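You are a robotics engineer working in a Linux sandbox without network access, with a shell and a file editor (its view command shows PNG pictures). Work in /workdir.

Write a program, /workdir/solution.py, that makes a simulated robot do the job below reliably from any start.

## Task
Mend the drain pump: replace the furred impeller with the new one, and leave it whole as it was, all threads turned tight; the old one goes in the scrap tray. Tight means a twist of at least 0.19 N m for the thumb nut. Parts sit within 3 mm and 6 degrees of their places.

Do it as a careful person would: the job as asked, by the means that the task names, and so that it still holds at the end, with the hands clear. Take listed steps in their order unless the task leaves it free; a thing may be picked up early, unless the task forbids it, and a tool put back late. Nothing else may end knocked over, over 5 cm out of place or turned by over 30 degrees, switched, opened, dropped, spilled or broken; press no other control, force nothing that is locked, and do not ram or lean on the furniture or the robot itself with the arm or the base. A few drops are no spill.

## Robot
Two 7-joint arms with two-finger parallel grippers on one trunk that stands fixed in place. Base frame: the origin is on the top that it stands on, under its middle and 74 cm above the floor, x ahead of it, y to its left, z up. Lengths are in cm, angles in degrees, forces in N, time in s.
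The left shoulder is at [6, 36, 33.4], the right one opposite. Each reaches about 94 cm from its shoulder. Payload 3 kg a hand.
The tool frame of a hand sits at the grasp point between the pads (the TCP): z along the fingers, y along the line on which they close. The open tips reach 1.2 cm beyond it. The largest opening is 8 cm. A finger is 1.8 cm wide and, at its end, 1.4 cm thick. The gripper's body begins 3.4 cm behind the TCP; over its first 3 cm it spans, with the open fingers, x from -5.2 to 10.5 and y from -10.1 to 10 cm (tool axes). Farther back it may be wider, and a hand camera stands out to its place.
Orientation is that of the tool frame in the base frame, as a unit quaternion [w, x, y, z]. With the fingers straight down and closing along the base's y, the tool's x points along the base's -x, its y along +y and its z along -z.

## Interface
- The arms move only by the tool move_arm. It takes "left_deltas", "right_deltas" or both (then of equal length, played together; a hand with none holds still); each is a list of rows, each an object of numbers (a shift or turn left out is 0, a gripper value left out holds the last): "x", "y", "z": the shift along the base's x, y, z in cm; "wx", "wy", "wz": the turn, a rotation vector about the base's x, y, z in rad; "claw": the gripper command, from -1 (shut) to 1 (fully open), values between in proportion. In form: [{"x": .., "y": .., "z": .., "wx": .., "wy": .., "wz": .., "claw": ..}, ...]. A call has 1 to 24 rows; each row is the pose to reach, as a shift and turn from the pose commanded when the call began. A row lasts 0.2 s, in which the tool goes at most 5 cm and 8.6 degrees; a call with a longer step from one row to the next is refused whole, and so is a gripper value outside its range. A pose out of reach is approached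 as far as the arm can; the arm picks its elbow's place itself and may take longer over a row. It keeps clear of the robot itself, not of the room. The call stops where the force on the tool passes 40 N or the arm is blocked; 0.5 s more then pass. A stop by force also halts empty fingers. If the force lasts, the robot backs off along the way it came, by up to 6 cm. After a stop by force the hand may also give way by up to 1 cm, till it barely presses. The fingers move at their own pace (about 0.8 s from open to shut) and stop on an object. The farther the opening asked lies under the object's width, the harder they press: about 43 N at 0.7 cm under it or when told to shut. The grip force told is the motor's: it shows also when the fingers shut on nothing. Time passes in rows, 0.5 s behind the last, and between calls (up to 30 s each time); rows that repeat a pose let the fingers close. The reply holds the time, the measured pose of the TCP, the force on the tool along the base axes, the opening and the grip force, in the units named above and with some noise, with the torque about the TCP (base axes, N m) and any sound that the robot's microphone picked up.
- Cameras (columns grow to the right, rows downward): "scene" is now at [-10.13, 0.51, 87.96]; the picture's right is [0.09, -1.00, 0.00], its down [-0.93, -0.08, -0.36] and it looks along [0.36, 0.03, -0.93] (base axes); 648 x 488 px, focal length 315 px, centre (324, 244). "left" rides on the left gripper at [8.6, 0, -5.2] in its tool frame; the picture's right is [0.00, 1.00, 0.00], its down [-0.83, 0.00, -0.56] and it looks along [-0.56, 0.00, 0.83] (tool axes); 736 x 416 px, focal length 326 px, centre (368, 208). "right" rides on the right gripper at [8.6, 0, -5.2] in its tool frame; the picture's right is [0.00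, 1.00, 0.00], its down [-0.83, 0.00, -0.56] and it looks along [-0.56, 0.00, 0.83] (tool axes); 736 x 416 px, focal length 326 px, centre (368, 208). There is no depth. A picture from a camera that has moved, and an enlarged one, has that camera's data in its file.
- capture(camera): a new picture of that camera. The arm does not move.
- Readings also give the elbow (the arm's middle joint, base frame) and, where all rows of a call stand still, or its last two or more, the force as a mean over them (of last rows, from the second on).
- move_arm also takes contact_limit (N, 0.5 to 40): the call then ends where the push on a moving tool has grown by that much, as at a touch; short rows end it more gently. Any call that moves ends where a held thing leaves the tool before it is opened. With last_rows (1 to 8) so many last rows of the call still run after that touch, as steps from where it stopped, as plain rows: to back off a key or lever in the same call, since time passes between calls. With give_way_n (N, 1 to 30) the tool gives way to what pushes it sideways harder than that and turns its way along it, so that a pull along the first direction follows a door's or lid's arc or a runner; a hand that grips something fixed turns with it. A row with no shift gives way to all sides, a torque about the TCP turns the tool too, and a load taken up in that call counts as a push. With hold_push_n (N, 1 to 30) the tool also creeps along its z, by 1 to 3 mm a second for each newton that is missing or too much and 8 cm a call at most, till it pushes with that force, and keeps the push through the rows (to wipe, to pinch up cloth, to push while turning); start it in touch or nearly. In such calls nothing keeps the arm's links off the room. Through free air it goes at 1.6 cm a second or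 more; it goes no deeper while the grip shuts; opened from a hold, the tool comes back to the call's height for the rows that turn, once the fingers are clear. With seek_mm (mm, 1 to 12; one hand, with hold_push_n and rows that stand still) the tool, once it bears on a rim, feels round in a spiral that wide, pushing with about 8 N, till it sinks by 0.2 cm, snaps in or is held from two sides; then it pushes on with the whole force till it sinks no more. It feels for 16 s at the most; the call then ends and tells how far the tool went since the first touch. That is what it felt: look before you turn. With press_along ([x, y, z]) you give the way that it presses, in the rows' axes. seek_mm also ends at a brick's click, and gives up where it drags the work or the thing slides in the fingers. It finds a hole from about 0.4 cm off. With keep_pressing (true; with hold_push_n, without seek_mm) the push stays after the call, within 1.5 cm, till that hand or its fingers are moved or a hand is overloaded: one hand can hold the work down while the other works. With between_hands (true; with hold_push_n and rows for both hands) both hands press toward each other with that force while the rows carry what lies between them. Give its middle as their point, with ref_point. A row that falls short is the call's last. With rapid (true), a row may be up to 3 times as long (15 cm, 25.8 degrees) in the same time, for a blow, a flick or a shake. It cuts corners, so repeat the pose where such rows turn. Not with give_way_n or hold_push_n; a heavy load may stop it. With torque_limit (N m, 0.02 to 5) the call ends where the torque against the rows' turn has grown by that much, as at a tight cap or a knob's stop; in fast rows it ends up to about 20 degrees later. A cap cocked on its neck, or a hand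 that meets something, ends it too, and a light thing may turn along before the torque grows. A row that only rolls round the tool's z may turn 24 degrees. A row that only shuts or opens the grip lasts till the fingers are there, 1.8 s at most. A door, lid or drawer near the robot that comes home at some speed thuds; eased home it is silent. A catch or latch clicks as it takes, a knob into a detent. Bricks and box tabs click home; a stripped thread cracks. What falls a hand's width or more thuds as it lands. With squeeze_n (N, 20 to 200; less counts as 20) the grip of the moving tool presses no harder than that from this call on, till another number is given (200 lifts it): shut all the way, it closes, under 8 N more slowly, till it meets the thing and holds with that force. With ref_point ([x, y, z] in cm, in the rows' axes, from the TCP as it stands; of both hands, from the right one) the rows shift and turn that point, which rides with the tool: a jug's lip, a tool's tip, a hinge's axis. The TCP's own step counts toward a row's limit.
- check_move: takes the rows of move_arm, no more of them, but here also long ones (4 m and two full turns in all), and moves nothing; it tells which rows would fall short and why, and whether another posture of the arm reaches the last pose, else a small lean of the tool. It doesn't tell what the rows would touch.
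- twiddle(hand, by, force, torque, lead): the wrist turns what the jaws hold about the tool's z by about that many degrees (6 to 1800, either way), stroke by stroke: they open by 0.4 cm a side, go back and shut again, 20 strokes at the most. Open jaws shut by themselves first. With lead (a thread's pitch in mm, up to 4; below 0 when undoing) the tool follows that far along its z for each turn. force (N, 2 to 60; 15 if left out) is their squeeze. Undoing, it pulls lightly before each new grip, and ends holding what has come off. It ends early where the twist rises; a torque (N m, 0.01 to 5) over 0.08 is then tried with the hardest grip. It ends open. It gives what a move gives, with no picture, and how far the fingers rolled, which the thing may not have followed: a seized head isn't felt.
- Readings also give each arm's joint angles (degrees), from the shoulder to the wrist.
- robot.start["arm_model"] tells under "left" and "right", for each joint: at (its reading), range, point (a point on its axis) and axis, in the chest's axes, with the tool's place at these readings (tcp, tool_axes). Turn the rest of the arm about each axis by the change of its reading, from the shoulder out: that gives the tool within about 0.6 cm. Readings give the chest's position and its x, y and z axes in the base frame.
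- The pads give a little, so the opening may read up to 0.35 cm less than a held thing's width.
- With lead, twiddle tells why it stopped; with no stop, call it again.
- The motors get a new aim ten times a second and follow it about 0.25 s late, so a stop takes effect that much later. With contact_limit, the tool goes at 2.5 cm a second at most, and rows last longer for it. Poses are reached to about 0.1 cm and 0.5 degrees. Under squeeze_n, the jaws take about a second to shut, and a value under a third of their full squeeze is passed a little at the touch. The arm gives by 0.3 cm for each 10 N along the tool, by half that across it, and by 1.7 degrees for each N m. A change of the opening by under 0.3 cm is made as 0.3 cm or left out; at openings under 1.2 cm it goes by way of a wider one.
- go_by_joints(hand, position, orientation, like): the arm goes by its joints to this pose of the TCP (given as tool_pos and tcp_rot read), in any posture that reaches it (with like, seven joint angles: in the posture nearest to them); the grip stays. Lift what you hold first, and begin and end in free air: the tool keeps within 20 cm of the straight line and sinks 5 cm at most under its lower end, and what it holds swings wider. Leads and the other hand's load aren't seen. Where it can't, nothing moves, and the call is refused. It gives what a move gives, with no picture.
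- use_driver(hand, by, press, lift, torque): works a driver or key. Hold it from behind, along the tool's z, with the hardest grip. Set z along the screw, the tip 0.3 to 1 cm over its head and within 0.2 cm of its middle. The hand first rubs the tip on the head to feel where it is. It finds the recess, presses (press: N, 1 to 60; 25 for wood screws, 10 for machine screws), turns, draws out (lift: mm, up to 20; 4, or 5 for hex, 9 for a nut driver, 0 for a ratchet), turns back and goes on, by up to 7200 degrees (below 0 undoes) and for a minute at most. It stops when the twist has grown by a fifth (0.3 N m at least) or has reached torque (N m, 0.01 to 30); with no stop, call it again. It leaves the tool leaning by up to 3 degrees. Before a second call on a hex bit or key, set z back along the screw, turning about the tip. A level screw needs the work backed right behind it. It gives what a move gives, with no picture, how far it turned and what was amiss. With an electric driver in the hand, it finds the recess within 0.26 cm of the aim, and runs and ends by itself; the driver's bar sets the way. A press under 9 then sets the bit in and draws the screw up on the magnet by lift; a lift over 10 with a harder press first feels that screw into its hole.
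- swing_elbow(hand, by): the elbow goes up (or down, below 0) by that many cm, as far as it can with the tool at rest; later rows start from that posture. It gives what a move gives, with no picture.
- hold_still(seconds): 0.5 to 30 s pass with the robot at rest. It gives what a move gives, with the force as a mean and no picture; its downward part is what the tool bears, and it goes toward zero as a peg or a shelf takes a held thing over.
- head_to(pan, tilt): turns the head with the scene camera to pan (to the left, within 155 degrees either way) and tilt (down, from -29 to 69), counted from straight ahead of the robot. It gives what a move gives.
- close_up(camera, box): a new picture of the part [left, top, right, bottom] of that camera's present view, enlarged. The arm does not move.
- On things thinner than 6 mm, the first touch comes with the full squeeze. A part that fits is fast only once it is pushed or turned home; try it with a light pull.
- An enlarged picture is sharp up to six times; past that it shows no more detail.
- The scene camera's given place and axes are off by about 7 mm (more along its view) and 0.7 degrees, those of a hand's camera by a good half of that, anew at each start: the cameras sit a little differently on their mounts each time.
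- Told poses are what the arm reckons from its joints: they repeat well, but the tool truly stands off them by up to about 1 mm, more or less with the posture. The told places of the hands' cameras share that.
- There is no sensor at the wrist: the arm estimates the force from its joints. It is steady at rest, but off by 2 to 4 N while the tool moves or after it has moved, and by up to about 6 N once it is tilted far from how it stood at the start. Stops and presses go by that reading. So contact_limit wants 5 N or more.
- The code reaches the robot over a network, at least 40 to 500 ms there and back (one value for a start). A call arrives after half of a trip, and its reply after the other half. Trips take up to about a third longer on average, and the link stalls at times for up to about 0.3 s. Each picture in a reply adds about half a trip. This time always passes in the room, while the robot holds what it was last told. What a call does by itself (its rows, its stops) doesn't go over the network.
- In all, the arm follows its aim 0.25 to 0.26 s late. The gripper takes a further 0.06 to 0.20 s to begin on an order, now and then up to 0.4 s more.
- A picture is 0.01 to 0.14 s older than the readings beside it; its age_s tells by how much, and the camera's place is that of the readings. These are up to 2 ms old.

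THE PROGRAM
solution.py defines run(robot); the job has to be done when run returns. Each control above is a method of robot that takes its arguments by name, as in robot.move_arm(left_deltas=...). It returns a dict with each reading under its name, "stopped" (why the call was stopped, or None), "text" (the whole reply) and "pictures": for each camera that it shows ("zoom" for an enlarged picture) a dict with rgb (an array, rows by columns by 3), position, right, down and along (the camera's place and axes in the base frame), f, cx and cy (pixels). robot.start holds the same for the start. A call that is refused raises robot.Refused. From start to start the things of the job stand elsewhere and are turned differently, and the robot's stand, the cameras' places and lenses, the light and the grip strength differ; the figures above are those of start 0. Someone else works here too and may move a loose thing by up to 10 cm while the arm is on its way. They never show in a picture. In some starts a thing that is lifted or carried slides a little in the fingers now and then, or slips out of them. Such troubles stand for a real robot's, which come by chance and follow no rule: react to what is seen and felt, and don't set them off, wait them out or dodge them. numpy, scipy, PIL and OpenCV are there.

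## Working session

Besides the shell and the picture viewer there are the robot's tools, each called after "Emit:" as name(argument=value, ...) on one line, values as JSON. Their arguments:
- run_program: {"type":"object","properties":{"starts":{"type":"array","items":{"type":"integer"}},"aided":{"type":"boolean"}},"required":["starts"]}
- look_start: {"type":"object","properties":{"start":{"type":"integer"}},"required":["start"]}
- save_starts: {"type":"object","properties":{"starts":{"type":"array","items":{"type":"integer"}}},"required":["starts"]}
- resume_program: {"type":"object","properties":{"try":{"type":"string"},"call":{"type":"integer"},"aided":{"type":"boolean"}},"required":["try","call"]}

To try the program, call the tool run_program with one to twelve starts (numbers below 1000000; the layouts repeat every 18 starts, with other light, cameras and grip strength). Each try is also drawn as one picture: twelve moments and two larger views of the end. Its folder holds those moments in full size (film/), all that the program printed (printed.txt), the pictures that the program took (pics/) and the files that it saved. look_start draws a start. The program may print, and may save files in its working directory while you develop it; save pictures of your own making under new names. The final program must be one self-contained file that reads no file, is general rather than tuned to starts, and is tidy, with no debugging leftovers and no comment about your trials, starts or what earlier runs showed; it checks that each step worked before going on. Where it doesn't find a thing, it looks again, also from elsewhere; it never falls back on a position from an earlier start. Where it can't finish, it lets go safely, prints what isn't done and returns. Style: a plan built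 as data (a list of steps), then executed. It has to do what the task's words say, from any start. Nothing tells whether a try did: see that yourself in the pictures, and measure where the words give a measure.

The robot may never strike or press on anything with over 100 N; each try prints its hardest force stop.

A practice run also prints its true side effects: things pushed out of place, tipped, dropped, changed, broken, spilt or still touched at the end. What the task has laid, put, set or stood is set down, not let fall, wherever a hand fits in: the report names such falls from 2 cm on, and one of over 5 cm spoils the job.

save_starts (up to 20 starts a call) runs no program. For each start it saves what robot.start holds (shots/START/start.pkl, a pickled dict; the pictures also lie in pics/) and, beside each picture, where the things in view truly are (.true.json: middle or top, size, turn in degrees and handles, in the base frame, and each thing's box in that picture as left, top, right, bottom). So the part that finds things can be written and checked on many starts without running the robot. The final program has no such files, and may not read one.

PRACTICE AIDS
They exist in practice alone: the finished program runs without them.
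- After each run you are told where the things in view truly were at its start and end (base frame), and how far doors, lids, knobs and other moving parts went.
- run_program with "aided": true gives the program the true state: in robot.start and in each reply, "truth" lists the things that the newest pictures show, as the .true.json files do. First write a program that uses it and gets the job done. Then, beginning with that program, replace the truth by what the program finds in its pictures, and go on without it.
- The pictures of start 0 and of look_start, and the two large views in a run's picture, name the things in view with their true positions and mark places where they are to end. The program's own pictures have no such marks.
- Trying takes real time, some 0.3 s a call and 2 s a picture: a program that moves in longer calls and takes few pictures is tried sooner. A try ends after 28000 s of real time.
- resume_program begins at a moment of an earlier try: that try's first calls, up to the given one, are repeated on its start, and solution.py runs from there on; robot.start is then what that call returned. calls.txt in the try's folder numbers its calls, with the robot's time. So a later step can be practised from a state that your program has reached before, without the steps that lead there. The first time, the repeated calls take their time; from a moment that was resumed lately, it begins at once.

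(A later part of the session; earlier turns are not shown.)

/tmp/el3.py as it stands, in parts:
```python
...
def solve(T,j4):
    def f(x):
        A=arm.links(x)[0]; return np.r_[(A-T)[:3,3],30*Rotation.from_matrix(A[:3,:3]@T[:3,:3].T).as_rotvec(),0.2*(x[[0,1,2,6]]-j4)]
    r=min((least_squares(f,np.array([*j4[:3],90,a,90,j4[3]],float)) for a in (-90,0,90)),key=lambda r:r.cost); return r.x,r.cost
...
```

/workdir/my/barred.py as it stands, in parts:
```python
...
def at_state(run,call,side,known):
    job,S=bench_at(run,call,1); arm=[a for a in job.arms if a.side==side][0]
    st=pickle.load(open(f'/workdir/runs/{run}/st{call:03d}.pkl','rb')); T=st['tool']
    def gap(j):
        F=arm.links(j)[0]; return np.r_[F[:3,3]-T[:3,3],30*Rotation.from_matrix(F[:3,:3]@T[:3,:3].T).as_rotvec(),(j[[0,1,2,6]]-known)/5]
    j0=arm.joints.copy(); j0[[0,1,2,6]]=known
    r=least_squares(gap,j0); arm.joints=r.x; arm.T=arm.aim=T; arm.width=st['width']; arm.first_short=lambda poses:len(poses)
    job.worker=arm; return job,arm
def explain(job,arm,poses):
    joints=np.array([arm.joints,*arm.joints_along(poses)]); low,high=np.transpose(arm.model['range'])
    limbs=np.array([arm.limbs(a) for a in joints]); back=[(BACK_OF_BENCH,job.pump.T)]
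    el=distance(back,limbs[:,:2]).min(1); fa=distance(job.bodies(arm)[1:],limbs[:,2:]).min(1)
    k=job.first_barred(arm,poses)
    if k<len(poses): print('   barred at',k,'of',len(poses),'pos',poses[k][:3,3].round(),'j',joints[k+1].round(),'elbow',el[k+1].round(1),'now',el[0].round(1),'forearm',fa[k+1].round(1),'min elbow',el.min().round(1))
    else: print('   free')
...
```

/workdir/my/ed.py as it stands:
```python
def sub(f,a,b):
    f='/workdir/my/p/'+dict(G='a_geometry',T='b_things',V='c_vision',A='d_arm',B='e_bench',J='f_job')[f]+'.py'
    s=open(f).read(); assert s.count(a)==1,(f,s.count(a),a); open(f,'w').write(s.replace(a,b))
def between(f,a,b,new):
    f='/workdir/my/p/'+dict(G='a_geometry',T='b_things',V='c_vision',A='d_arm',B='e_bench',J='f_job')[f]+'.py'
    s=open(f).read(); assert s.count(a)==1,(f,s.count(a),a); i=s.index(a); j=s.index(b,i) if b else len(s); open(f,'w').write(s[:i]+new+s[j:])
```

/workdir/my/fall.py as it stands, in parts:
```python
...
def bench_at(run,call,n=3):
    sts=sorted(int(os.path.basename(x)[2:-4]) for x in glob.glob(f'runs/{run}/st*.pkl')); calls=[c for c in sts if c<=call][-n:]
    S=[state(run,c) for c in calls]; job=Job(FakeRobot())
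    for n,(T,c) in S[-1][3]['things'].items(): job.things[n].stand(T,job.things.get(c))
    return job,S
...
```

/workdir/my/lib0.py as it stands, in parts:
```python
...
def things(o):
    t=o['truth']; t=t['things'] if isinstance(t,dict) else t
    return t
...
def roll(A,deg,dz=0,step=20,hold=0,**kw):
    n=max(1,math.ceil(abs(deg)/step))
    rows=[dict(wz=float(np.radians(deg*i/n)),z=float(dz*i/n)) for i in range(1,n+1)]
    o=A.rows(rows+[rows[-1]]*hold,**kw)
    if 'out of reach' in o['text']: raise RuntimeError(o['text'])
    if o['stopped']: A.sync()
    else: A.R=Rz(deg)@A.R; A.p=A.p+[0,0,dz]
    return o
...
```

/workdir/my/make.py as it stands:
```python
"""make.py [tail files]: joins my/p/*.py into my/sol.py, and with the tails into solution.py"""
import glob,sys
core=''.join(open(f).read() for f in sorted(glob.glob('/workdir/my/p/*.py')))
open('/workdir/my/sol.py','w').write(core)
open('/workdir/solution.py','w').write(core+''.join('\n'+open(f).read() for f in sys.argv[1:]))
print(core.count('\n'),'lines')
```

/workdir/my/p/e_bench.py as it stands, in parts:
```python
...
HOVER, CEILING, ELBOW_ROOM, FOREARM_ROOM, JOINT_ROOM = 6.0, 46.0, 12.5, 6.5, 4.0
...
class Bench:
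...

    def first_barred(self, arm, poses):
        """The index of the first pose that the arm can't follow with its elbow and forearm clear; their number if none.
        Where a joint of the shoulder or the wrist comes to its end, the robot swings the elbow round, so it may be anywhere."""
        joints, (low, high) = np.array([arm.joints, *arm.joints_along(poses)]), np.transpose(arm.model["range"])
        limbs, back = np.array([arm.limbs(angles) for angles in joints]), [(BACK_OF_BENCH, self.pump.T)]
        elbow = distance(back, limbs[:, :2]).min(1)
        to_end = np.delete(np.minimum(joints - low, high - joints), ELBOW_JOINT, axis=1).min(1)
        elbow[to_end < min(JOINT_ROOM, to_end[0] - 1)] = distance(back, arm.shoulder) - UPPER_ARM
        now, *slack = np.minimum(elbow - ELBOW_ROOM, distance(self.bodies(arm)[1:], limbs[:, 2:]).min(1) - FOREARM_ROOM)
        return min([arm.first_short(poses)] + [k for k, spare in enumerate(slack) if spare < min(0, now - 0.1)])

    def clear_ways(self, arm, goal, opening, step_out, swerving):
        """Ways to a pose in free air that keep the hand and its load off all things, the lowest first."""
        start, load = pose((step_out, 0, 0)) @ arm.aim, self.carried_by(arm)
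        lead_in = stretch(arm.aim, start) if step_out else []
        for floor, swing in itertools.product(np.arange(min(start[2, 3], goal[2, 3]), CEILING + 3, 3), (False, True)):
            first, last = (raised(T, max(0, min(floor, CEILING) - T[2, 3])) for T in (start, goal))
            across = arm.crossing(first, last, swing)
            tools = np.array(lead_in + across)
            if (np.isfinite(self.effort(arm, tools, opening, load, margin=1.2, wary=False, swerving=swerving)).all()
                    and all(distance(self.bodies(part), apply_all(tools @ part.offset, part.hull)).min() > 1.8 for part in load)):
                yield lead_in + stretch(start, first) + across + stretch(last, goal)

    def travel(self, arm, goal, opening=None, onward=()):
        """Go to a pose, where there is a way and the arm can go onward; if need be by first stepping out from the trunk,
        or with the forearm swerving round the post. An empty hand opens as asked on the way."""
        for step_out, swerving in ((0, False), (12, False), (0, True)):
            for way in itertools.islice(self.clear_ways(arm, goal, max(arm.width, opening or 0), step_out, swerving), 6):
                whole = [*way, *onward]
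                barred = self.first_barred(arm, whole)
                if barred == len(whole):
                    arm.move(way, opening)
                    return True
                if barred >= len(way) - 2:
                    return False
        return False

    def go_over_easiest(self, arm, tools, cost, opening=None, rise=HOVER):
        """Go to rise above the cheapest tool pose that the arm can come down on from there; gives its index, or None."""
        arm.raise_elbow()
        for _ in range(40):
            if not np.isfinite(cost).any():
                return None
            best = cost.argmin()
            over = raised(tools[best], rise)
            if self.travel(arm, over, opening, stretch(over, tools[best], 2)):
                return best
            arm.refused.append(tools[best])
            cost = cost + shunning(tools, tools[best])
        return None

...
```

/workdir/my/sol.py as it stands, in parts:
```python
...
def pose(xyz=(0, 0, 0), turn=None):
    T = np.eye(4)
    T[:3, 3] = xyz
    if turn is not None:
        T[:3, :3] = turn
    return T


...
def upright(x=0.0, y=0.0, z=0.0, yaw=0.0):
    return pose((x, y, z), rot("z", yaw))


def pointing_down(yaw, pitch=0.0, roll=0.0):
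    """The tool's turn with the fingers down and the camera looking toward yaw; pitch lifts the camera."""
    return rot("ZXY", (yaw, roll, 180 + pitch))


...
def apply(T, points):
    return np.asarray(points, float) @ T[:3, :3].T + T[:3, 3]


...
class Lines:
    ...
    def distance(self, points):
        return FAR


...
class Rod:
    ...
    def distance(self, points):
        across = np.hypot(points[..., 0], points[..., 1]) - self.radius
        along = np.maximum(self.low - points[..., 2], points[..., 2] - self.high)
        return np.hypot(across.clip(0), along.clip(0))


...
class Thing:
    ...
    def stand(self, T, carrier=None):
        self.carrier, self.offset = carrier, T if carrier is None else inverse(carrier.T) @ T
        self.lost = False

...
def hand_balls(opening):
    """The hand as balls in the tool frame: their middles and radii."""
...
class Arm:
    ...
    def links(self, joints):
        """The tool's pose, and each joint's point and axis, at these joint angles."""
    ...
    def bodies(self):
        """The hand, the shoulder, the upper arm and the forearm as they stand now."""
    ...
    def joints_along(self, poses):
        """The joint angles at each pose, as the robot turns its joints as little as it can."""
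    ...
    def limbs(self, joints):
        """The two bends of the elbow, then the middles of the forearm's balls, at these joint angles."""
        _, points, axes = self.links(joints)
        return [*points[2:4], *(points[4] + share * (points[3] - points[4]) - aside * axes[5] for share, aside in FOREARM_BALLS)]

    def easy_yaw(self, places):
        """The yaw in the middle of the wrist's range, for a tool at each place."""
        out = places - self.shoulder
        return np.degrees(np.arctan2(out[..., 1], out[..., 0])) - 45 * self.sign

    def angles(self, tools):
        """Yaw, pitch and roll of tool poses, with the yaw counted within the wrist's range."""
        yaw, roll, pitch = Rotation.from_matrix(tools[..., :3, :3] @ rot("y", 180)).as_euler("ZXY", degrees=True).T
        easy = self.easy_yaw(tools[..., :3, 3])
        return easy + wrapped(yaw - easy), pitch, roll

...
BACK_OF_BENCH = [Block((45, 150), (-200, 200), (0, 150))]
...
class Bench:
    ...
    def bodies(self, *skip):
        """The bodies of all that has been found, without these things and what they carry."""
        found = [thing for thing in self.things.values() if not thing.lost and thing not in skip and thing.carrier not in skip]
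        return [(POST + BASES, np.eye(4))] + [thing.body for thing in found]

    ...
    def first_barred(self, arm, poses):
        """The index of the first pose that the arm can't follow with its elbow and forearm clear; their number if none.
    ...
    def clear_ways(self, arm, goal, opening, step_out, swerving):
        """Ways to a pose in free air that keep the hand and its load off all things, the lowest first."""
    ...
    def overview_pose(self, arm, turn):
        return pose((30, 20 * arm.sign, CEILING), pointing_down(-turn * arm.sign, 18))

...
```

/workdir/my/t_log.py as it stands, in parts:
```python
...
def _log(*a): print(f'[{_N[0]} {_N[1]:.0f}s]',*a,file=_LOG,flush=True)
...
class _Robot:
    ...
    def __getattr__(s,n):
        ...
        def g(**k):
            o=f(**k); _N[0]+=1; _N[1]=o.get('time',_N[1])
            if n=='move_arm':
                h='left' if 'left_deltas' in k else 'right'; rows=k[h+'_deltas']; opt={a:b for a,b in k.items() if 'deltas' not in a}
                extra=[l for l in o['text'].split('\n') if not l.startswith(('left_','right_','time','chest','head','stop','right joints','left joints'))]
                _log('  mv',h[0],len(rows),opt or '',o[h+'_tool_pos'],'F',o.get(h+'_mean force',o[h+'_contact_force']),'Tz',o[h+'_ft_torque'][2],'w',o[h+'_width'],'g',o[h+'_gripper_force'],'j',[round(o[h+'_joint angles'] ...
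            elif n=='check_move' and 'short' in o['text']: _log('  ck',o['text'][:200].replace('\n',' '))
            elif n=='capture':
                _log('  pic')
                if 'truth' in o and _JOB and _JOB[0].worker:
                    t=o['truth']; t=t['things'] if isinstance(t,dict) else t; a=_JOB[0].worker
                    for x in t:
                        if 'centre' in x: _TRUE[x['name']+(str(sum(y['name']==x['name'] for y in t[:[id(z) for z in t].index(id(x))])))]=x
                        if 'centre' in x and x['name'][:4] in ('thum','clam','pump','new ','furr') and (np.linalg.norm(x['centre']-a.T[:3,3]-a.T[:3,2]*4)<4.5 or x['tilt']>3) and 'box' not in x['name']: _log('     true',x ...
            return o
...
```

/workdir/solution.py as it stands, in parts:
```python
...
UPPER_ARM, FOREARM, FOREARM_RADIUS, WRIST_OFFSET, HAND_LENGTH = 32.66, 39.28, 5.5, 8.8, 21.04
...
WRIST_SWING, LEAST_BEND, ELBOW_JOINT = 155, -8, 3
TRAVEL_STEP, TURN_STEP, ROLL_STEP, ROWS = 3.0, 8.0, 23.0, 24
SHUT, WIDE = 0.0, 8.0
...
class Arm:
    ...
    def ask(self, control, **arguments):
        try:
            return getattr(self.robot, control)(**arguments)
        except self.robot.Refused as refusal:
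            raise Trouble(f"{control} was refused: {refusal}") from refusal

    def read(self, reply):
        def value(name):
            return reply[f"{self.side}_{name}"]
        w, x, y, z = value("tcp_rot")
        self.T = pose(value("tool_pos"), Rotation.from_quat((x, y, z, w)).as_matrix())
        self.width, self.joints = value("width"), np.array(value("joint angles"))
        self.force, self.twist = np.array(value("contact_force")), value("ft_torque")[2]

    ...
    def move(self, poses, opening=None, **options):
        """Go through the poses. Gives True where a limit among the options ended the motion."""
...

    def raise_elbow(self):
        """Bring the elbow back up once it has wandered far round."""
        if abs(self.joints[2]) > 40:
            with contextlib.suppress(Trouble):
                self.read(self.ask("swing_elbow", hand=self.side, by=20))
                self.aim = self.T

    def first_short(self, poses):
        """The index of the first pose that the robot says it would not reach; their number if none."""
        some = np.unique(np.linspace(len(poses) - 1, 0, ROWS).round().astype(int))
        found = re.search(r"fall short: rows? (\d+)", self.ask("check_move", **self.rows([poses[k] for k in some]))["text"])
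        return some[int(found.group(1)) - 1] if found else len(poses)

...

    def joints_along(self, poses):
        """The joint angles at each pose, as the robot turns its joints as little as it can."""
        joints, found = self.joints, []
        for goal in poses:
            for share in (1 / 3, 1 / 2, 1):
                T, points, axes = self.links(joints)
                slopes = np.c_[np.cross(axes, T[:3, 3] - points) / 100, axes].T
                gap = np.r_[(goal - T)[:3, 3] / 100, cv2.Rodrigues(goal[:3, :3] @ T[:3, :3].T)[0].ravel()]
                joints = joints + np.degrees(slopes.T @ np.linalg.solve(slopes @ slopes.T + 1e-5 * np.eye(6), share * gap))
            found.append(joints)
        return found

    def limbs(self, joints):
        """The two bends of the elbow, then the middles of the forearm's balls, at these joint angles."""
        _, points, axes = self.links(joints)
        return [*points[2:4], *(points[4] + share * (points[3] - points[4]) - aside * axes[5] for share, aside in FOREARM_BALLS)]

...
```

```bash
cd /workdir && cat > /tmp/z.py <<'E'
import sys; sys.path.insert(0,'/workdir/my')
from barred import *
def setp(arm,p,known,guess):
    def gap(j):
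        F=arm.links(j)[0]; return np.r_[F[:3,3]-p,(j[[0,1,2,6]]-known),F[2,1]*100]
    j0=np.array(guess,float); j0[[0,1,2,6]]=known; arm.joints=least_squares(gap,j0).x; arm.T=arm.aim=arm.links(arm.joints)[0]; arm.first_short=lambda p:len(p)
def states():
    job,S=bench_at('053_start221',282,1); L,R=job.arms; job.things['new impeller'].stand(upright(4.67,-9.79,0,-20.3))
    setp(R,(-0.97,-15.66,7.73),(125,-4,-9,-10),(0,0,0,165,0,30,0)); R.width=8; job.worker=R
    setp(L,(28,74.1,38),(-33,-23,-24,-37),(0,0,0,130,0,70,0)); yield job,R
    job,R=at_state('053_start239',970,'right',np.array((94,-30,-14,64.))); L=job.arms[0]; setp(L,(28,74.1,38),(-33,-23,-24,-37),(0,0,0,130,0,70,0)); yield job,R
if __name__=='__main__':
  for job,R in states():
    print(R.joints.round(),np.round(R.angles(R.T)))
    stops=[job.overview_pose(R,90)]+[pose((x,y,z),pointing_down(R.easy_yaw(np.array((x,y,z))))) for x,y,z in ((30,-5,20),(30,0,30),(35,0,25),(35,10,25),(40,0,35),(25,-15,20))]+[pose((d,0,0))@R.aim for d in (12,24)]
    for place in stops:
        print(place[:3,3].round())
        for way in itertools.islice(job.clear_ways(R,place,R.width,0,False),6):
            k=job.first_barred(R,way)
            if k==len(way):
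                j=R.joints_along(way)[-1]; keep=R.joints,R.aim; R.joints,R.aim=j,way[-1]; print('   free ->',j.round())
                for w2 in itertools.islice(job.clear_ways(R,job.overview_pose(R,90),R.width,0,False),1): explain(job,R,w2)
                R.joints,R.aim=keep; break
            explain(job,R,way)
E
python3 /tmp/z.py
```

```text
[125.  -4.  -9. 171. -25.  41. -10.] [149.  30.   0.]
[ 30. -20.  46.]
   barred at 2 of 18 pos [  3. -16.  15.] j [120. -28. -12. 175. -23.  60. -15.] elbow 12.0 now 24.2 forearm 26.9 min elbow 4.5
   barred at 2 of 18 pos [  1. -16.  16.] j [123. -27. -10. 173. -21.  61. -15.] elbow 12.1 now 24.2 forearm 28.4 min elbow 3.9
   barred at 2 of 19 pos [ -1. -16.  17.] j [126. -26.  -8. 171. -20.  63. -16.] elbow 12.4 now 24.2 forearm 29.8 min elbow 3.3
   barred at 2 of 19 pos [ -1. -16.  17.] j [126. -26.  -8. 171. -20.  63. -16.] elbow 12.4 now 24.2 forearm 29.8 min elbow 2.7
   barred at 2 of 19 pos [ -1. -16.  17.] j [126. -26.  -8. 171. -20.  63. -16.] elbow 12.4 now 24.2 forearm 29.8 min elbow 2.3
   barred at 2 of 20 pos [ -1. -16.  17.] j [126. -26.  -8. 171. -20.  63. -16.] elbow 12.4 now 24.2 forearm 29.8 min elbow 1.9
[30. -5. 20.]
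   barred at 2 of 29 pos [ -1. -16.  17.] j [126. -26.  -8. 171. -20.  63. -16.] elbow 12.4 now 24.2 forearm 29.8 min elbow 2.6
   barred at 2 of 31 pos [ -1. -16.  17.] j [126. -26.  -8. 171. -20.  63. -16.] elbow 12.4 now 24.2 forearm 29.8 min elbow 2.7
   barred at 3 of 33 pos [ -1. -16.  19.] j [127. -32.  -8. 169. -19.  70. -17.] elbow 9.9 now 24.2 forearm 31.6 min elbow 2.9
[30.  0. 30.]
   barred at 3 of 31 pos [ -1. -16.  19.] j [127. -32.  -8. 169. -19.  70. -17.] elbow 9.9 now 24.2 forearm 31.6 min elbow 3.5
[35.  0. 25.]
   barred at 3 of 34 pos [ -1. -16.  19.] j [127. -32.  -8. 169. -19.  70. -17.] elbow 9.9 now 24.2 forearm 31.6 min elbow 3.4
[35. 10. 25.]
[40.  0. 35.]
   barred at 2 of 30 pos [ -1. -16.  17.] j [126. -26.  -8. 171. -20.  63. -16.] elbow 12.4 now 24.2 forearm 29.8 min elbow 3.1
   barred at 3 of 32 pos [ -1. -16.  19.] j [127. -32.  -8. 169. -19.  70. -17.] elbow 9.9 now 24.2 forearm 31.6 min elbow 3.3
[ 25. -15.  20.]
   barred at 2 of 15 pos [ -1. -16.  17.] j [126. -26.  -8. 171. -20.  63. -16.] elbow 12.4 now 24.2 forearm 29.8 min elbow 4.2
   barred at 2 of 17 pos [ -1. -16.  17.] j [126. -26.  -8. 171. -20.  63. -16.] elbow 12.4 now 24.2 forearm 29.8 min elbow 2.9
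   barred at 2 of 19 pos [ -1. -16.  17.] j [126. -26.  -8. 171. -20.  63. -16.] elbow 12.4 now 24.2 forearm 29.8 min elbow 2.0
   barred at 2 of 21 pos [ -1. -16.  17.] j [126. -26.  -8. 171. -20.  63. -16.] elbow 12.4 now 24.2 forearm 29.8 min elbow 1.4
   barred at 2 of 23 pos [ -1. -16.  17.] j [126. -26.  -8. 171. -20.  63. -16.] elbow 12.4 now 24.2 forearm 29.8 min elbow 1.1
   barred at 2 of 25 pos [ -1. -16.  17.] j [126. -26.  -8. 171. -20.  63. -16.] elbow 12.4 now 24.2 forearm 29.8 min elbow 1.0
[ 11. -16.   8.]
   barred at 2 of 14 pos [ -1. -16.  17.] j [126. -26.  -8. 171. -20.  63. -16.] elbow 12.4 now 24.2 forearm 29.8 min elbow 4.5
   barred at 2 of 15 pos [ -1. -16.  17.] j [126. -26.  -8. 171. -20.  63. -16.] elbow 12.4 now 24.2 forearm 29.8 min elbow 4.6
   barred at 2 of 16 pos [ -1. -16.  17.] j [126. -26.  -8. 171. -20.  63. -16.] elbow 12.4 now 24.2 forearm 29.8 min elbow 2.9
   barred at 2 of 17 pos [ -1. -16.  17.] j [126. -26.  -8. 171. -20.  63. -16.] elbow 12.4 now 24.2 forearm 29.8 min elbow 3.0
   barred at 2 of 18 pos [ -1. -16.  17.] j [126. -26.  -8. 171. -20.  63. -16.] elbow 12.4 now 24.2 forearm 29.8 min elbow 1.8
   barred at 2 of 19 pos [ -1. -16.  17.] j [126. -26.  -8. 171. -20.  63. -16.] elbow 12.4 now 24.2 forearm 29.8 min elbow 1.9
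[ 23. -16.   8.]
   barred at 2 of 20 pos [ -1. -16.  17.] j [126. -26.  -8. 171. -20.  63. -16.] elbow 12.4 now 24.2 forearm 29.8 min elbow 2.9
   barred at 2 of 22 pos [ -1. -16.  17.] j [126. -26.  -8. 171. -20.  63. -16.] elbow 12.4 now 24.2 forearm 29.8 min elbow 1.8
   barred at 2 of 24 pos [ -1. -16.  17.] j [126. -26.  -8. 171. -20.  63. -16.] elbow 12.4 now 24.2 forearm 29.8 min elbow 1.0
   barred at 2 of 26 pos [ -1. -16.  17.] j [126. -26.  -8. 171. -20.  63. -16.] elbow 12.4 now 24.2 forearm 29.8 min elbow 0.4
   barred at 2 of 28 pos [ -1. -16.  17.] j [126. -26.  -8. 171. -20.  63. -16.] elbow 12.4 now 24.2 forearm 29.8 min elbow 0.0
   barred at 2 of 30 pos [ -1. -16.  17.] j [126. -26.  -8. 171. -20.  63. -16.] elbow 12.4 now 24.2 forearm 29.8 min elbow 0.0
[ 94. -30. -14. 172. -11.  37.  64.] [27. -0.  0.]
[ 30. -20.  46.]
   barred at 1 of 15 pos [11. -7. 21.] j [ 93. -36. -17. 172. -13.  44.  57.] elbow 12.4 now 14.3 forearm 21.8 min elbow 7.0
   barred at 2 of 15 pos [13. -7. 23.] j [ 92. -38. -20. 169. -14.  50.  49.] elbow 12.0 now 14.3 forearm 22.7 min elbow 7.7
   barred at 0 of 14 pos [ 9. -6. 22.] j [ 94. -36. -13. 171. -11.  45.  64.] elbow 12.3 now 14.3 forearm 23.5 min elbow 6.4
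   barred at 0 of 14 pos [ 9. -6. 22.] j [ 94. -36. -13. 171. -11.  45.  64.] elbow 12.3 now 14.3 forearm 23.5 min elbow 7.2
   barred at 0 of 14 pos [ 9. -6. 22.] j [ 94. -36. -13. 171. -11.  45.  64.] elbow 12.3 now 14.3 forearm 23.5 min elbow 5.8
   barred at 0 of 15 pos [ 9. -6. 22.] j [ 94. -36. -13. 171. -11.  45.  64.] elbow 12.3 now 14.3 forearm 23.5 min elbow 6.6
[30. -5. 20.]
   free -> [ 99. -20. -50. 155. -24.  41. -28.]
   barred at 5 of 13 pos [ 30. -12.  32.] j [ 88. -41. -36. 150. -28.  74. -23.] elbow 12.2 now 17.4 forearm 27.9 min elbow 11.8
[30.  0. 30.]
   free -> [104. -25. -45. 142. -21.  58. -29.]
   barred at 3 of 11 pos [30. -7. 35.] j [ 96. -36. -38. 142. -25.  75. -24.] elbow 11.8 now 14.9 forearm 31.9 min elbow 10.6
[35.  0. 25.]
   free -> [103. -13. -52. 141. -14.  48. -35.]
   barred at 6 of 12 pos [ 32. -12.  38.] j [ 89. -39. -34. 140. -26.  84. -25.] elbow 12.4 now 20.3 forearm 33.9 min elbow 11.7
[35. 10. 25.]
   free -> [101.   7. -43. 125.   6.  50. -49.]
   barred at 11 of 15 pos [ 31. -15.  43.] j [ 86. -43. -29. 136. -26.  97. -26.] elbow 12.3 now 29.3 forearm 37.1 min elbow 12.0
[40.  0. 35.]
   free -> [102. -16. -52. 127. -14.  64. -34.]
   barred at 6 of 11 pos [ 33. -13.  42.] j [ 90. -40. -34. 133. -27.  93. -25.] elbow 12.0 now 18.8 forearm 36.8 min elbow 10.9
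[ 25. -15.  20.]
   barred at 7 of 11 pos [ 22. -13.  20.] j [ 83. -43. -37. 174. -33.  48.   1.] elbow 11.9 now 14.3 forearm 15.0 min elbow 10.9
   barred at 8 of 11 pos [ 24. -14.  20.] j [ 83. -43. -40. 173. -36.  49.  -9.] elbow 11.7 now 14.3 forearm 14.6 min elbow 11.1
   barred at 0 of 11 pos [ 9. -6. 22.] j [ 94. -36. -13. 171. -11.  45.  64.] elbow 12.3 now 14.3 forearm 23.5 min elbow 9.5
   barred at 0 of 11 pos [ 9. -6. 22.] j [ 94. -36. -13. 171. -11.  45.  64.] elbow 12.3 now 14.3 forearm 23.5 min elbow 9.7
   barred at 0 of 13 pos [ 9. -6. 22.] j [ 94. -36. -13. 171. -11.  45.  64.] elbow 12.3 now 14.3 forearm 23.5 min elbow 7.4
   barred at 0 of 13 pos [ 9. -6. 22.] j [ 94. -36. -13. 171. -11.  45.  64.] elbow 12.3 now 14.3 forearm 23.5 min elbow 7.7
[21. -6. 19.]
   free -> [ 85. -24. -26. 166. -17.  36.  48.]
   barred at 5 of 13 pos [ 25. -12.  31.] j [ 84. -44. -30. 155. -20.  74.  14.] elbow 12.3 now 18.1 forearm 26.6 min elbow 9.4
[33. -6. 19.]
   free -> [ 84. -12. -38. 154. -13.  36.  30.]
   barred at 9 of 13 pos [ 31. -17.  41.] j [ 83. -45. -30. 139. -25.  97. -14.] elbow 12.2 now 22.2 forearm 36.0 min elbow 11.0
```

```bash
cd /workdir && cat > /tmp/g.py <<'E'
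import re,glob
for d in sorted(glob.glob('runs/05[023]_start*')):
    last=0; step=''; out=[]; 
    for l in open(d+'/log.txt'):
        m=re.match(r'\[(\d+) ',l)
        if not m: continue
        n=int(m.group(1))
        if '====' in l: step=l.split('====')[1].strip()
        if ' mv ' in l or ' pic' in l:
            if n-last>6: out.append(f'{step[:14]}:{n-last}')
            last=n
    s=int(d.split('start')[1]); print(d[5:],s%18,out[:14])
E
python3 /tmp/g.py; grep -rn "go_by_joints" runs/*/calls.txt | head -5
```

```text
050_start113 5 ['look_at new im:56', 'press_on new i:10', 'stand_clear:8']
050_start131 5 ['look_at new im:15', 'press_on new i:9', 'press_on new i:8', 'press_on new i:22']
050_start149 5 ['press_on new i:10', 'stand_clear:8']
050_start57 3 []
050_start58 4 ['scrap furred i:28', 'scrap furred i:33']
050_start61 7 []
050_start62 8 []
050_start63 9 []
050_start64 10 []
050_start68 14 []
050_start78 6 ['press_on new i:128']
050_start92 2 []
052_start180 0 []
052_start181 1 []
052_start182 2 []
052_start183 3 ['scrap furred i:41']
052_start184 4 ['scrap furred i:16']
052_start185 5 ['unscrew right :63', 'take_off clamp:27', 'take_off clamp:20', 'take_off clamp:20', 'take_off clamp:20', 'take_off clamp:20', 'take_off clamp:20', 'take_off clamp:20']
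052_start186 6 ['press_on new i:8', 'screw_on right:8']
052_start187 7 []
052_start188 8 []
052_start189 9 []
052_start190 10 []
052_start191 11 []
053_start192 12 []
053_start193 13 []
053_start194 14 ['scrap furred i:8']
053_start195 15 []
053_start196 16 []
053_start197 17 []
053_start200 2 []
053_start203 5 ['look_at new im:7', 'stand_clear:8']
053_start204 6 ['press_on new i:128']
053_start205 7 []
053_start221 5 ['press_on new i:14', 'press_on new i:1182', 'press_on new i:171', 'press_on new i:184', 'press_on new i:1340', 'press_on new i:64', 'press_on new i:136', 'press_on new i:614', 'press_on new i:1643', 'press_on new i:117', 'press_on new i:105', 'press_on new i:322', 'press_on new i:36', 'press_on new i:16']
053_start239 5 ['press_on new i:8', 'press_on new i:12', 'screw_on right:8', 'screw_on right:125', 'stand_clear:19', 'stand_clear:19', 'stand_clear:19', 'stand_clear:19', 'stand_clear:19', 'stand_clear:19', 'stand_clear:19']
runs/012_start1/calls.txt:284:284 389.8 s go_by_joints
runs/012_start1/calls.txt:285:285 392.2 s go_by_joints
runs/013_start1/calls.txt:284:284 389.8 s go_by_joints
runs/013_start1/calls.txt:285:285 392.2 s go_by_joints
runs/014_start1/calls.txt:284:284 389.8 s go_by_joints
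```

```bash
cd /workdir && cat > /tmp/w.py <<'E'
import sys; sys.path.insert(0,'/workdir/my'); sys.path.insert(0,'/tmp')
from z import *
for job,R in states():
    for home in ([32,-42,8,137,-9,96,-52],[0,-20,0,130,0,70,0],[20,-20,0,120,0,80,-20]):
        print('home',R.links(np.array(home))[0][:3,3].round())
        middles,radii=hand_balls(R.width)
        for j in np.linspace(R.joints,home,12):
            T=R.links(j)[0]; limbs=np.array(R.limbs(j)); back=[(BACK_OF_BENCH,job.pump.T)]; balls=apply(T,middles)
            print(j.round(),T[:3,3].round(),'hand things',(distance(job.bodies()[1:]+back,balls)-radii).min().round(1),'post',(distance(job.bodies()[:1],balls)-radii).min().round(1),'elbow',distance(back,limbs[:2]).min().round(1),'fore',distance(job.bodies(),limbs[2:]).min().round(1))
        break
E
python3 /tmp/w.py; grep -h "mv r" runs/053_start221/log.txt | head -8 | cut -c1-150;  grep -h "mv l" runs/053_start221/log.txt | head -8 | cut -c1-150
```

```text
home [ 30. -20.  46.]
[125.  -4.  -9. 171. -25.  41. -10.] [ -1. -16.   8.] hand things 4.7 post 2.1 elbow 24.2 fore 8.7
[117.  -7.  -7. 168. -24.  46. -14.] [  1. -12.  10.] hand things 3.8 post -0.6 elbow 22.4 fore 8.8
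[108. -11.  -6. 165. -22.  51. -18.] [  4. -10.  13.] hand things 1.1 post -5.0 elbow 21.0 fore 9.2
[100. -14.  -4. 162. -21.  56. -21.] [ 7. -7. 16.] hand things 3.4 post -2.2 elbow 19.9 fore 9.9
[ 91. -18.  -3. 159. -19.  61. -25.] [11. -6. 19.] hand things 6.9 post 3.6 elbow 19.4 fore 12.4
[ 83. -21.  -1. 155. -18.  66. -29.] [15. -6. 23.] hand things 10.1 post 7.8 elbow 19.3 fore 15.1
[ 74. -25.   0. 152. -16.  71. -33.] [19. -7. 27.] hand things 14.6 post 11.7 elbow 19.9 fore 16.5
[ 66. -28.   2. 149. -15.  76. -37.] [23. -8. 31.] hand things 17.4 post 16.0 elbow 21.1 fore 17.9
[ 57. -32.   3. 146. -13.  81. -41.] [ 26. -11.  34.] hand things 16.3 post 17.4 elbow 22.8 fore 19.4
[ 49. -35.   5. 143. -12.  86. -44.] [ 28. -13.  38.] hand things 15.3 post 16.6 elbow 25.1 fore 20.9
[ 40. -39.   6. 140. -10.  91. -48.] [ 29. -17.  42.] hand things 16.0 post 16.2 elbow 27.9 fore 22.4
[ 32. -42.   8. 137.  -9.  96. -52.] [ 30. -20.  46.] hand things 13.1 post 16.2 elbow 30.9 fore 23.9
home [ 30. -20.  46.]
[ 94. -30. -14. 172. -11.  37.  64.] [ 9. -6. 19.] hand things 4.9 post 3.5 elbow 14.3 fore 7.8
[ 89. -31. -12. 169. -11.  43.  54.] [12. -6. 21.] hand things 6.6 post 5.8 elbow 15.0 fore 9.3
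[ 83. -32. -10. 166. -11.  48.  43.] [15. -6. 23.] hand things 8.8 post 8.3 elbow 15.9 fore 10.9
[ 77. -33.  -8. 163. -11.  53.  33.] [18. -6. 25.] hand things 11.3 post 10.7 elbow 17.0 fore 12.5
[ 72. -34.  -6. 160. -11.  59.  22.] [21. -7. 28.] hand things 14.2 post 13.3 elbow 18.3 fore 14.1
[ 66. -36.  -4. 156. -10.  64.  11.] [23. -8. 30.] hand things 14.7 post 14.5 elbow 19.8 fore 15.7
[ 60. -37.  -2. 153. -10.  69.   1.] [ 25. -10.  33.] hand things 15.1 post 14.5 elbow 21.3 fore 17.3
[ 55. -38.   0. 150. -10.  75. -10.] [ 27. -11.  35.] hand things 15.5 post 14.7 elbow 23.1 fore 18.7
[ 49. -39.   2. 147. -10.  80. -20.] [ 28. -13.  38.] hand things 15.2 post 15.5 elbow 24.9 fore 20.1
[ 43. -40.   4. 143.  -9.  85. -31.] [ 29. -16.  41.] hand things 15.8 post 16.9 elbow 26.9 fore 21.4
[ 38. -41.   6. 140.  -9.  91. -41.] [ 30. -18.  43.] hand things 14.2 post 16.7 elbow 29.0 fore 22.7
[ 32. -42.   8. 137.  -9.  96. -52.] [ 30. -20.  46.] hand things 13.1 post 16.2 elbow 30.8 fore 23.9
[2 5s]   mv r 5  [29.94, -20.02, 39.48] F [0.5, -1.4, -0.8] Tz -0.05 w 8.0 g 0.1 j [19, -52, 11, 24] e 59  
[9 15s]   mv r 7  [30.0, -19.96, 46.08] F [-1.2, -1.0, -2.6] Tz -0.05 w 8.0 g 0.0 j [30, -37, 4, -12] e 64  
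[11 19s]   mv r 12  [30.0, -20.01, 45.93] F [-0.2, -1.4, -1.3] Tz -0.07 w 8.0 g 0.1 j [54, -51, -5, -83] e 60  
[13 21s]   mv r 6  [30.02, -19.96, 46.03] F [-0.6, 0.9, -1.2] Tz -0.04 w 8.0 g 0.0 j [41, -41, 2, -48] e 63  
[16 49s]   mv r 3  [29.97, -20.0, 45.99] F [0.3, -0.1, -0.8] Tz -0.09 w 8.0 g 0.1 j [41, -41, 2, -48] e 62  
[102 224s]   mv r 12  [14.13, -5.35, 29.03] F [0.1, -1.7, -2.0] Tz -0.1 w 8.0 g 0.1 j [60, -34, 20, -45] e 64  
[105 228s]   mv r 12  [12.84, -2.72, 20.54] F [-1.4, -0.9, -1.2] Tz 0.06 w 8.0 g 0.0 j [48, -19, 29, 16] e 66  
[108 234s]   mv r 21  [15.75, -1.97, 20.16] F [-0.4, -0.7, -0.3] Tz -0.11 w 8.0 g 0.0 j [71, -21, 4, -122] e 66  
[1 3s]   mv l 9  [29.97, 19.98, 36.9] F [-0.3, -1.0, 0.5] Tz 0.27 w 8.0 g 0.0 j [21, -52, 10, 26] e 59  
[3 7s]   mv l 7  [30.03, 20.07, 46.09] F [1.3, -1.2, -0.8] Tz 0.16 w 8.0 g 0.0 j [32, -37, 3, -11] e 64  
[5 10s]   mv l 12  [30.0, 19.94, 45.87] F [-0.4, 0.3, -0.5] Tz 0.16 w 8.0 g 0.0 j [56, -51, -6, -82] e 60  
[7 13s]   mv l 6  [29.98, 19.98, 46.04] F [0.5, 0.0, 0.4] Tz 0.11 w 8.0 g 0.2 j [44, -42, 0, -46] e 63  
[18 53s]   mv l 12  [17.31, 4.39, 27.65] F [0.7, 1.1, 1.2] Tz 0.11 w 8.0 g 0.1 j [64, -35, 7, -54] e 64  
[21 57s]   mv l 12  [16.34, -3.57, 20.21] F [-0.9, -0.4, 1.2] Tz 0.15 w 8.0 g 0.1 j [77, -11, -2, -119] e 66  
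[24 62s]   mv l 21  [10.98, -0.46, 20.2] F [-0.5, -2.4, -0.2] Tz 0.23 w 8.0 g 0.1 j [62, -20, 22, 29] e 66  
[27 69s]   mv l 12  [16.01, 0.41, 18.54] F [-0.4, 0.6, 2.0] Tz 0.22 w 3.02 g 0.0 j [68, -16, 6, -48] e 66  
```

```bash
cd /workdir && cp -r my/p my/p_v2 && cat > /tmp/w2.py <<'E'
import sys; sys.path.insert(0,'/workdir/my'); sys.path.insert(0,'/tmp')
from z import *
def swings(arm,away,n=12):
    j=arm.joints; keep=j; out=[]
    for _ in range(n):
        T,p,a=arm.links(j); null=np.linalg.svd(np.c_[np.cross(a,T[:3,3]-p)/100,a].T)[2][-1]
        null*=np.sign((arm.links(j+null)[1][3]-p[3])@away)
        arm.joints=j+15*null; j=arm.joints_along([arm.T0])[0]; out.append(j)
    arm.joints=keep; return out
for job,R in states():
    R.T0=R.links(R.joints)[0]; back=[(BACK_OF_BENCH,job.pump.T)]
    goal=job.overview_pose(R,90); ways=[w for so,sw in ((0,False),(12,False),(0,True)) for w in itertools.islice(job.clear_ways(R,goal,R.width,so,sw),6)]
    keep=R.joints
    for j in swings(R,-job.pump.T[:3,0]):
        R.joints=j; limbs=np.array(R.limbs(j)); t=time.time()
        print(j.round(),'elbow',limbs[1].round(),distance(back,limbs[:2]).min().round(1),'fore',distance(job.bodies()[1:],limbs[2:]).min().round(1),''.join('.' if job.first_barred(R,w)==len(w) else '#' for w in ways),round(time.time()-t,1))
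    R.joints=keep
E
python3 /tmp/w2.py
```

```text
[115.  -4.   2. 171. -24.  41. -11.] elbow [  3. -31.  66.] 24.3 fore 21.0 ############ 0.2
[104.  -4.  13. 171. -23.  41. -12.] elbow [  3. -31.  66.] 24.4 fore 21.1 ############ 0.2
[ 94.  -4.  23. 171. -21.  40. -13.] elbow [  2. -31.  66.] 24.5 fore 21.2 ############ 0.2
[ 84.  -5.  34. 171. -19.  40. -14.] elbow [  2. -31.  65.] 24.6 fore 21.3 ############ 0.2
[ 74.  -6.  45. 171. -17.  40. -16.] elbow [  1. -32.  65.] 24.8 fore 21.5 .#####.##### 0.2
[ 65.  -7.  56. 172. -14.  39. -18.] elbow [  0. -32.  65.] 25.0 fore 21.7 ...###...### 0.2
[ 56.  -9.  66. 172.  -9.  39. -21.] elbow [ -1. -33.  65.] 25.3 fore 22.0 ....##....## 0.2
[ 50. -13.  75. 172.  -1.  38. -26.] elbow [ -3. -35.  65.] 25.7 fore 22.5 ....##....## 0.2
[ 46. -17.  82. 172.   8.  39. -33.] elbow [ -6. -36.  64.] 26.1 fore 23.2 .....#.....# 0.2
[ 45. -23.  88. 171.  18.  40. -40.] elbow [ -8. -38.  63.] 26.5 fore 24.0 ............ 0.2
[ 44. -29.  92. 171.  28.  42. -47.] elbow [-11. -41.  61.] 26.7 fore 24.8 ............ 0.2
[ 44. -36.  96. 170.  38.  46. -54.] elbow [-13. -43.  59.] 26.6 fore 25.6 ............ 0.2
[ 87. -30.  -4. 173.  -4.  37.  59.] elbow [  6. -44.  65.] 15.9 fore 21.8 ######..#.######## 0.3
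[ 80. -30.   5. 173.   4.  37.  54.] elbow [  4. -44.  65.] 17.4 fore 21.7 .................. 0.3
[ 73. -30.  14. 172.  12.  37.  49.] elbow [  1. -44.  65.] 19.0 fore 21.7 .................. 0.3
[ 65. -31.  23. 172.  19.  38.  43.] elbow [ -1. -44.  64.] 20.6 fore 21.8 .................. 0.2
[ 58. -33.  32. 172.  27.  40.  38.] elbow [ -4. -43.  64.] 22.4 fore 22.0 .................. 0.3
[ 51. -36.  41. 171.  34.  43.  33.] elbow [ -7. -43.  63.] 24.3 fore 22.4 .................. 0.2
[ 44. -39.  49. 170.  42.  46.  28.] elbow [-10. -43.  61.] 26.5 fore 22.9 .................. 0.3
[ 38. -44.  57. 169.  49.  51.  23.] elbow [-13. -42.  59.] 29.0 fore 23.4 .................. 0.3
[ 32. -51.  63. 168.  56.  57.  18.] elbow [-17. -42.  56.] 31.7 fore 24.0 .................. 0.3
[ 28. -59.  68. 167.  62.  64.  13.] elbow [-20. -41.  52.] 34.4 fore 24.6 .................. 0.3
[ 24. -68.  72. 167.  67.  72.  10.] elbow [-23. -40.  48.] 37.0 fore 25.1 .................. 0.3
[ 20. -77.  75. 166.  72.  81.   7.] elbow [-25. -39.  42.] 39.2 fore 25.6 .................. 0.3
```

```bash
cd /workdir && cat > /tmp/e.py <<'E'
import sys; sys.path.insert(0,'/workdir/my')
from ed import *
between('A','    def raise_elbow(self):','    def first_short(','''    def repose(self, control, **arguments):
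        """Change the arm's posture with the tool at rest, if the robot will."""
        with contextlib.suppress(Trouble):
            self.read(self.ask(control, hand=self.side, **arguments))
            self.aim = self.T

    def take_posture(self, joints):
        orientation = np.roll(Rotation.from_matrix(self.aim[:3, :3]).as_quat(), 1)
        self.repose("go_by_joints", position=self.aim[:3, 3].tolist(), orientation=orientation.tolist(), like=joints.tolist())

''')
between('A','    def joints_along(self, poses):','    def limbs(','''    def slopes(self, joints):
        """The tool's pose at these joint angles, and how it shifts and turns with each of them."""
        T, points, axes = self.links(joints)
        return T, np.c_[np.cross(axes, T[:3, 3] - points) / 100, axes].T

    def joints_along(self, poses, joints):
        """The joint angles at each pose, from these on, as the robot turns its joints as little as it can."""
        found = []
        for goal in poses:
            for share in (1 / 3, 1 / 2, 1):
                T, slopes = self.slopes(joints)
                gap = np.r_[(goal - T)[:3, 3] / 100, cv2.Rodrigues(goal[:3, :3] @ T[:3, :3].T)[0].ravel()]
                joints = joints + np.degrees(slopes.T @ np.linalg.solve(slopes @ slopes.T + 1e-5 * np.eye(6), share * gap))
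            found.append(joints)
        return found

    def elbow_swing(self, way, steps=8):
        """The present joint angles, and then those that keep the tool at rest and take the elbow this way, step by step."""
        found, T = [self.joints], self.links(self.joints)[0]
        for _ in range(steps):
            joints = found[-1]
            idle = np.linalg.svd(self.slopes(joints)[1])[2][-1]
            idle *= np.sign((self.limbs(joints + idle)[1] - self.limbs(joints)[1]) @ way)
            found += self.joints_along([T], joints + SWING_STEP * idle)
        return found

''')
sub('A','TRAVEL_STEP, TURN_STEP, ROLL_STEP, ROWS = 3.0, 8.0, 23.0, 24','TRAVEL_STEP, TURN_STEP, ROLL_STEP, SWING_STEP, ROWS = 3.0, 8.0, 23.0, 15.0, 24')
between('B','    def first_barred(self, arm, poses):','    def clear_ways(','''    def first_cramped(self, arm, postures):
        """The index of the first posture in which the elbow or the forearm lacks room; their number if none.
        Where a joint of the shoulder or the wrist comes to its end, the robot swings the elbow round, so it may be anywhere."""
        joints, (low, high) = np.array([arm.joints, *postures]), np.transpose(arm.model["range"])
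        limbs, back = np.array([arm.limbs(angles) for angles in joints]), [(BACK_OF_BENCH, self.pump.T)]
        elbow = distance(back, limbs[:, :2]).min(1)
        to_end = np.delete(np.minimum(joints - low, high - joints), ELBOW_JOINT, axis=1).min(1)
        elbow[to_end < min(JOINT_ROOM, to_end[0] - 1)] = distance(back, arm.shoulder) - UPPER_ARM
        now, *slack = np.minimum(elbow - ELBOW_ROOM, distance(self.bodies(arm)[1:], limbs[:, 2:]).min(1) - FOREARM_ROOM)
        return next((k for k, spare in enumerate(slack) if spare < min(0, now - 0.1)), len(postures))

    def first_barred(self, arm, poses):
        """The index of the first pose that the arm can't follow; their number if none."""
        return min(arm.first_short(poses), self.first_cramped(arm, arm.joints_along(poses, arm.joints)))

    def raise_elbow(self, arm):
        """Bring the elbow back up once it has wandered far round, if it has room there."""
        if abs(arm.joints[2]) > 40:
            swing = arm.elbow_swing((0, 0, 1))
            if self.first_cramped(arm, swing) == len(swing):
                arm.repose("swing_elbow", by=20)

    def free_elbow(self, arm, ways):
        """Swing the elbow from the back of the bench, as far as it takes to give it room on one of the ways.
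        Gives whether it has moved."""
        swing = arm.elbow_swing(-self.pump.T[:3, 0])
        for steps, way in itertools.product(range(0, len(swing), 2), ways):
            postures = swing[:steps] + arm.joints_along(way, swing[steps])
            if self.first_cramped(arm, postures) == len(postures):
                for joints in swing[1:steps + 1]:
                    arm.take_posture(joints)
                break
        return np.linalg.norm(arm.joints - swing[0]) > SWING_STEP

''')
between('B','    def travel(self, arm, goal','    def go_over_easiest(','''    def travel(self, arm, goal, opening=None, onward=()):
        """Go to a pose, where there is a way and the arm can go onward; if need be by first stepping out from the trunk,
        with the forearm swerving round the post, or with the elbow swung aside. An empty hand opens as asked on the way."""
        tried = []
        for step_out, swerving in ((0, False), (12, False), (0, True)):
            for way in itertools.islice(self.clear_ways(arm, goal, max(arm.width, opening or 0), step_out, swerving), 6):
                tried.append([*way, *onward])
                barred = self.first_barred(arm, tried[-1])
                if barred == len(tried[-1]):
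                    arm.move(way, opening)
                    return True
                if barred >= len(way) - 2:
                    return False
        return self.free_elbow(arm, tried) and self.travel(arm, goal, opening, onward)

''')
s=open('/workdir/my/p/e_bench.py').read(); assert s.count('arm.raise_elbow()')==2
open('/workdir/my/p/e_bench.py','w').write(s.replace('arm.raise_elbow()','self.raise_elbow(arm)'))
E
python3 /tmp/e.py && grep -n "joints_along\|raise_elbow" my/p/*.py && cat my/mkresume.py && cat my/t_x.py && python3 my/make.py && awk 'length>130' solution.py
```

```text
my/p/d_arm.py:209:    def joints_along(self, poses, joints):
my/p/d_arm.py:227:            found += self.joints_along([T], joints + SWING_STEP * idle)
my/p/e_bench.py:101:        return min(arm.first_short(poses), self.first_cramped(arm, arm.joints_along(poses, arm.joints)))
my/p/e_bench.py:103:    def raise_elbow(self, arm):
my/p/e_bench.py:115:            postures = swing[:steps] + arm.joints_along(way, swing[steps])
my/p/e_bench.py:151:        self.raise_elbow(arm)
my/p/e_bench.py:170:        self.raise_elbow(arm)
"""mkresume.py rundir call : writes my/t_res.py, which rebuilds the Job at the last picture up to that call"""
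import sys,pickle,glob,os,re,base64
import numpy as np
run,call=sys.argv[1],int(sys.argv[2])
sts=[c for c in sorted(int(os.path.basename(x)[2:-4]) for x in glob.glob(f'runs/{run}/st*.pkl')) if c<=call]
st=pickle.load(open(f'runs/{run}/st{sts[-1]:03d}.pkl','rb'))
s0=pickle.load(open('shots/0/start.pkl','rb'))
fixes={}
for l in open(f'runs/{run}/log.txt'):
    m=re.match(r'\[(\d+) .*\] calibrate (\w+) \(.*\) \[(.*)\] \[(.*)\]',l)
    if m and int(m[1])<=call: fixes[m[2]]=[float(x) for x in (m[3]+' '+m[4]).split()]
n=int(run.split('start')[1]); p=f'shots/{n}/start.pkl'
if os.path.exists(p): s0=pickle.load(open(p,'rb'))
things={n:(T.round(4).tolist(),c) for n,(T,c) in st['things'].items()}
open('my/t_res.py','w').write(f'''
def _resumed(robot):
    r=robot.hold_still(seconds=0.5); robot.start.update(r)
    robot.start.setdefault('arm_model',{ {k:{a:np.array(b).tolist() for a,b in v.items()} for k,v in s0['arm_model'].items() if k in ('left','right')} })
    job=Job(robot); by={{**job.things,**{{a.side:a for a in job.arms}}}}
    for n,(T,c) in {things}.items(): job.things[n].stand(np.array(T),by.get(c))
    for a in job.arms:
        if a.side in {fixes}: a.fix,a.calibrated=nudge({fixes}[a.side]),True
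    b0=job.bareness
    job.bareness=lambda views,places,radius: b0(views,places,radius) if views else 1.0*np.all(np.abs(apply(inverse(job.pump.T),places)[:,:2])<(30,55),axis=1)
    return job
def _finish(robot,side,name,step,last=99):
    robot=_Robot(robot); job=_resumed(robot); job.worker=[a for a in job.arms if a.side==side][0]
    if name: job.things[name].lost=True
    for s in PLAN[step:last]:
        if not attempt(job,s): print('FAILED',title(s)); return
    print('done')
''')
def run(robot):
    robot=_Robot(robot); job=_resumed(robot); arm=job.worker=job.arms[0]; part=job.things['new impeller']
    part.offset=inverse(arm.T)@raised(part.T,6); part.carrier=arm
    job.set_aside(part, job.pump.T@part.seats, job.pump); print('done', part.T[:3,3])
1793 lines
```

```bash
cd /workdir && python3 - <<'E'
s=open('my/t_log.py').read()
if 'go_by_joints' not in s:
    s=s.replace("            elif n=='check_move' and","            elif n in ('go_by_joints','swing_elbow'): h=k['hand']; _log('  POSTURE',n,h,np.round(k.get('like',0)),o[h+'_tool_pos'],o[h+'_joint angles'],o[h+'_elbow'],o['stopped'],o['text'].split('\\n')[-1][:150])\n            elif n=='check_move' and")
    open('my/t_log.py','w').write(s)
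E
python3 my/mkresume.py 053_start221 311 && echo "def run(robot): _finish(robot,'right','new impeller',8,9)" > my/t_x.py && python3 my/make.py my/t_log.py my/t_res.py my/t_x.py && sed -n 305,313p runs/053_start221/calls.txt
```

```text
1793 lines
305 586.9 s check_move
306 587.6 s check_move
307 589.8 s move_arm
308 591.9 s move_arm
309 595.6 s move_arm
310 597.4 s move_arm
311 601.4 s move_arm
312 601.9 s check_move
313 602.1 s check_move
```

Emit:
resume_program(try="053_start221", call=311)

```text
start 221: the program ran to its end; ended at 882 s after 221 calls; force stops 0; side effects: none; picture: runs/054_start221/film.png
truly, at the start (base frame, cm): new impeller middle [4.7, -9.8, 1.3], turned -49.0 degrees; pump housing middle [11.6, -1.7, 9.9], turned -135.0 degrees; clamp plate middle [12.7, -2.8, 11.6], turned -135.0 degrees; thumb nut middle [16.0, 0.4, 11.8], turned -135.0 degrees; thumb nut middle [9.5, -6.1, 11.8], turned -135.0 degrees; scrap tray top [31.9, 11.3, 0.4], turned 77.0 degrees; drain pump leaflet middle [39.5, -18.1, 13.3], turned -150.0 degrees; scrap tray middle [31.9, 11.3, 1.5], turned 77.0 degrees
truly, at the end (base frame, cm): new impeller middle [12.8, -2.9, 9.0], turned -134.0 degrees; pump housing middle [36.9, 28.7, 2.9], turned 178.0 degrees; clamp plate middle [48.7, 15.2, 0.9], turned -60.0 degrees; thumb nut middle [30.7, -2.7, 0.7], turned -147.0 degrees; thumb nut middle [24.7, -5.8, 0.7], turned -65.0 degrees; furred impeller middle [32.3, 11.1, 1.7], turned -165.0 degrees; scrap tray top [31.9, 11.3, 0.4], turned 77.0 degrees; scrap tray middle [31.9, 11.3, 1.5], turned 77.0 degrees; drain pump leaflet middle [39.5, -18.1, 13.3], turned -150.0 degrees
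press on new impeller: the right arm was stopped: stopped in row 9 (right hand): the arm was blocked (forearm on something outside); the commanded pose is now the measured one
done
```

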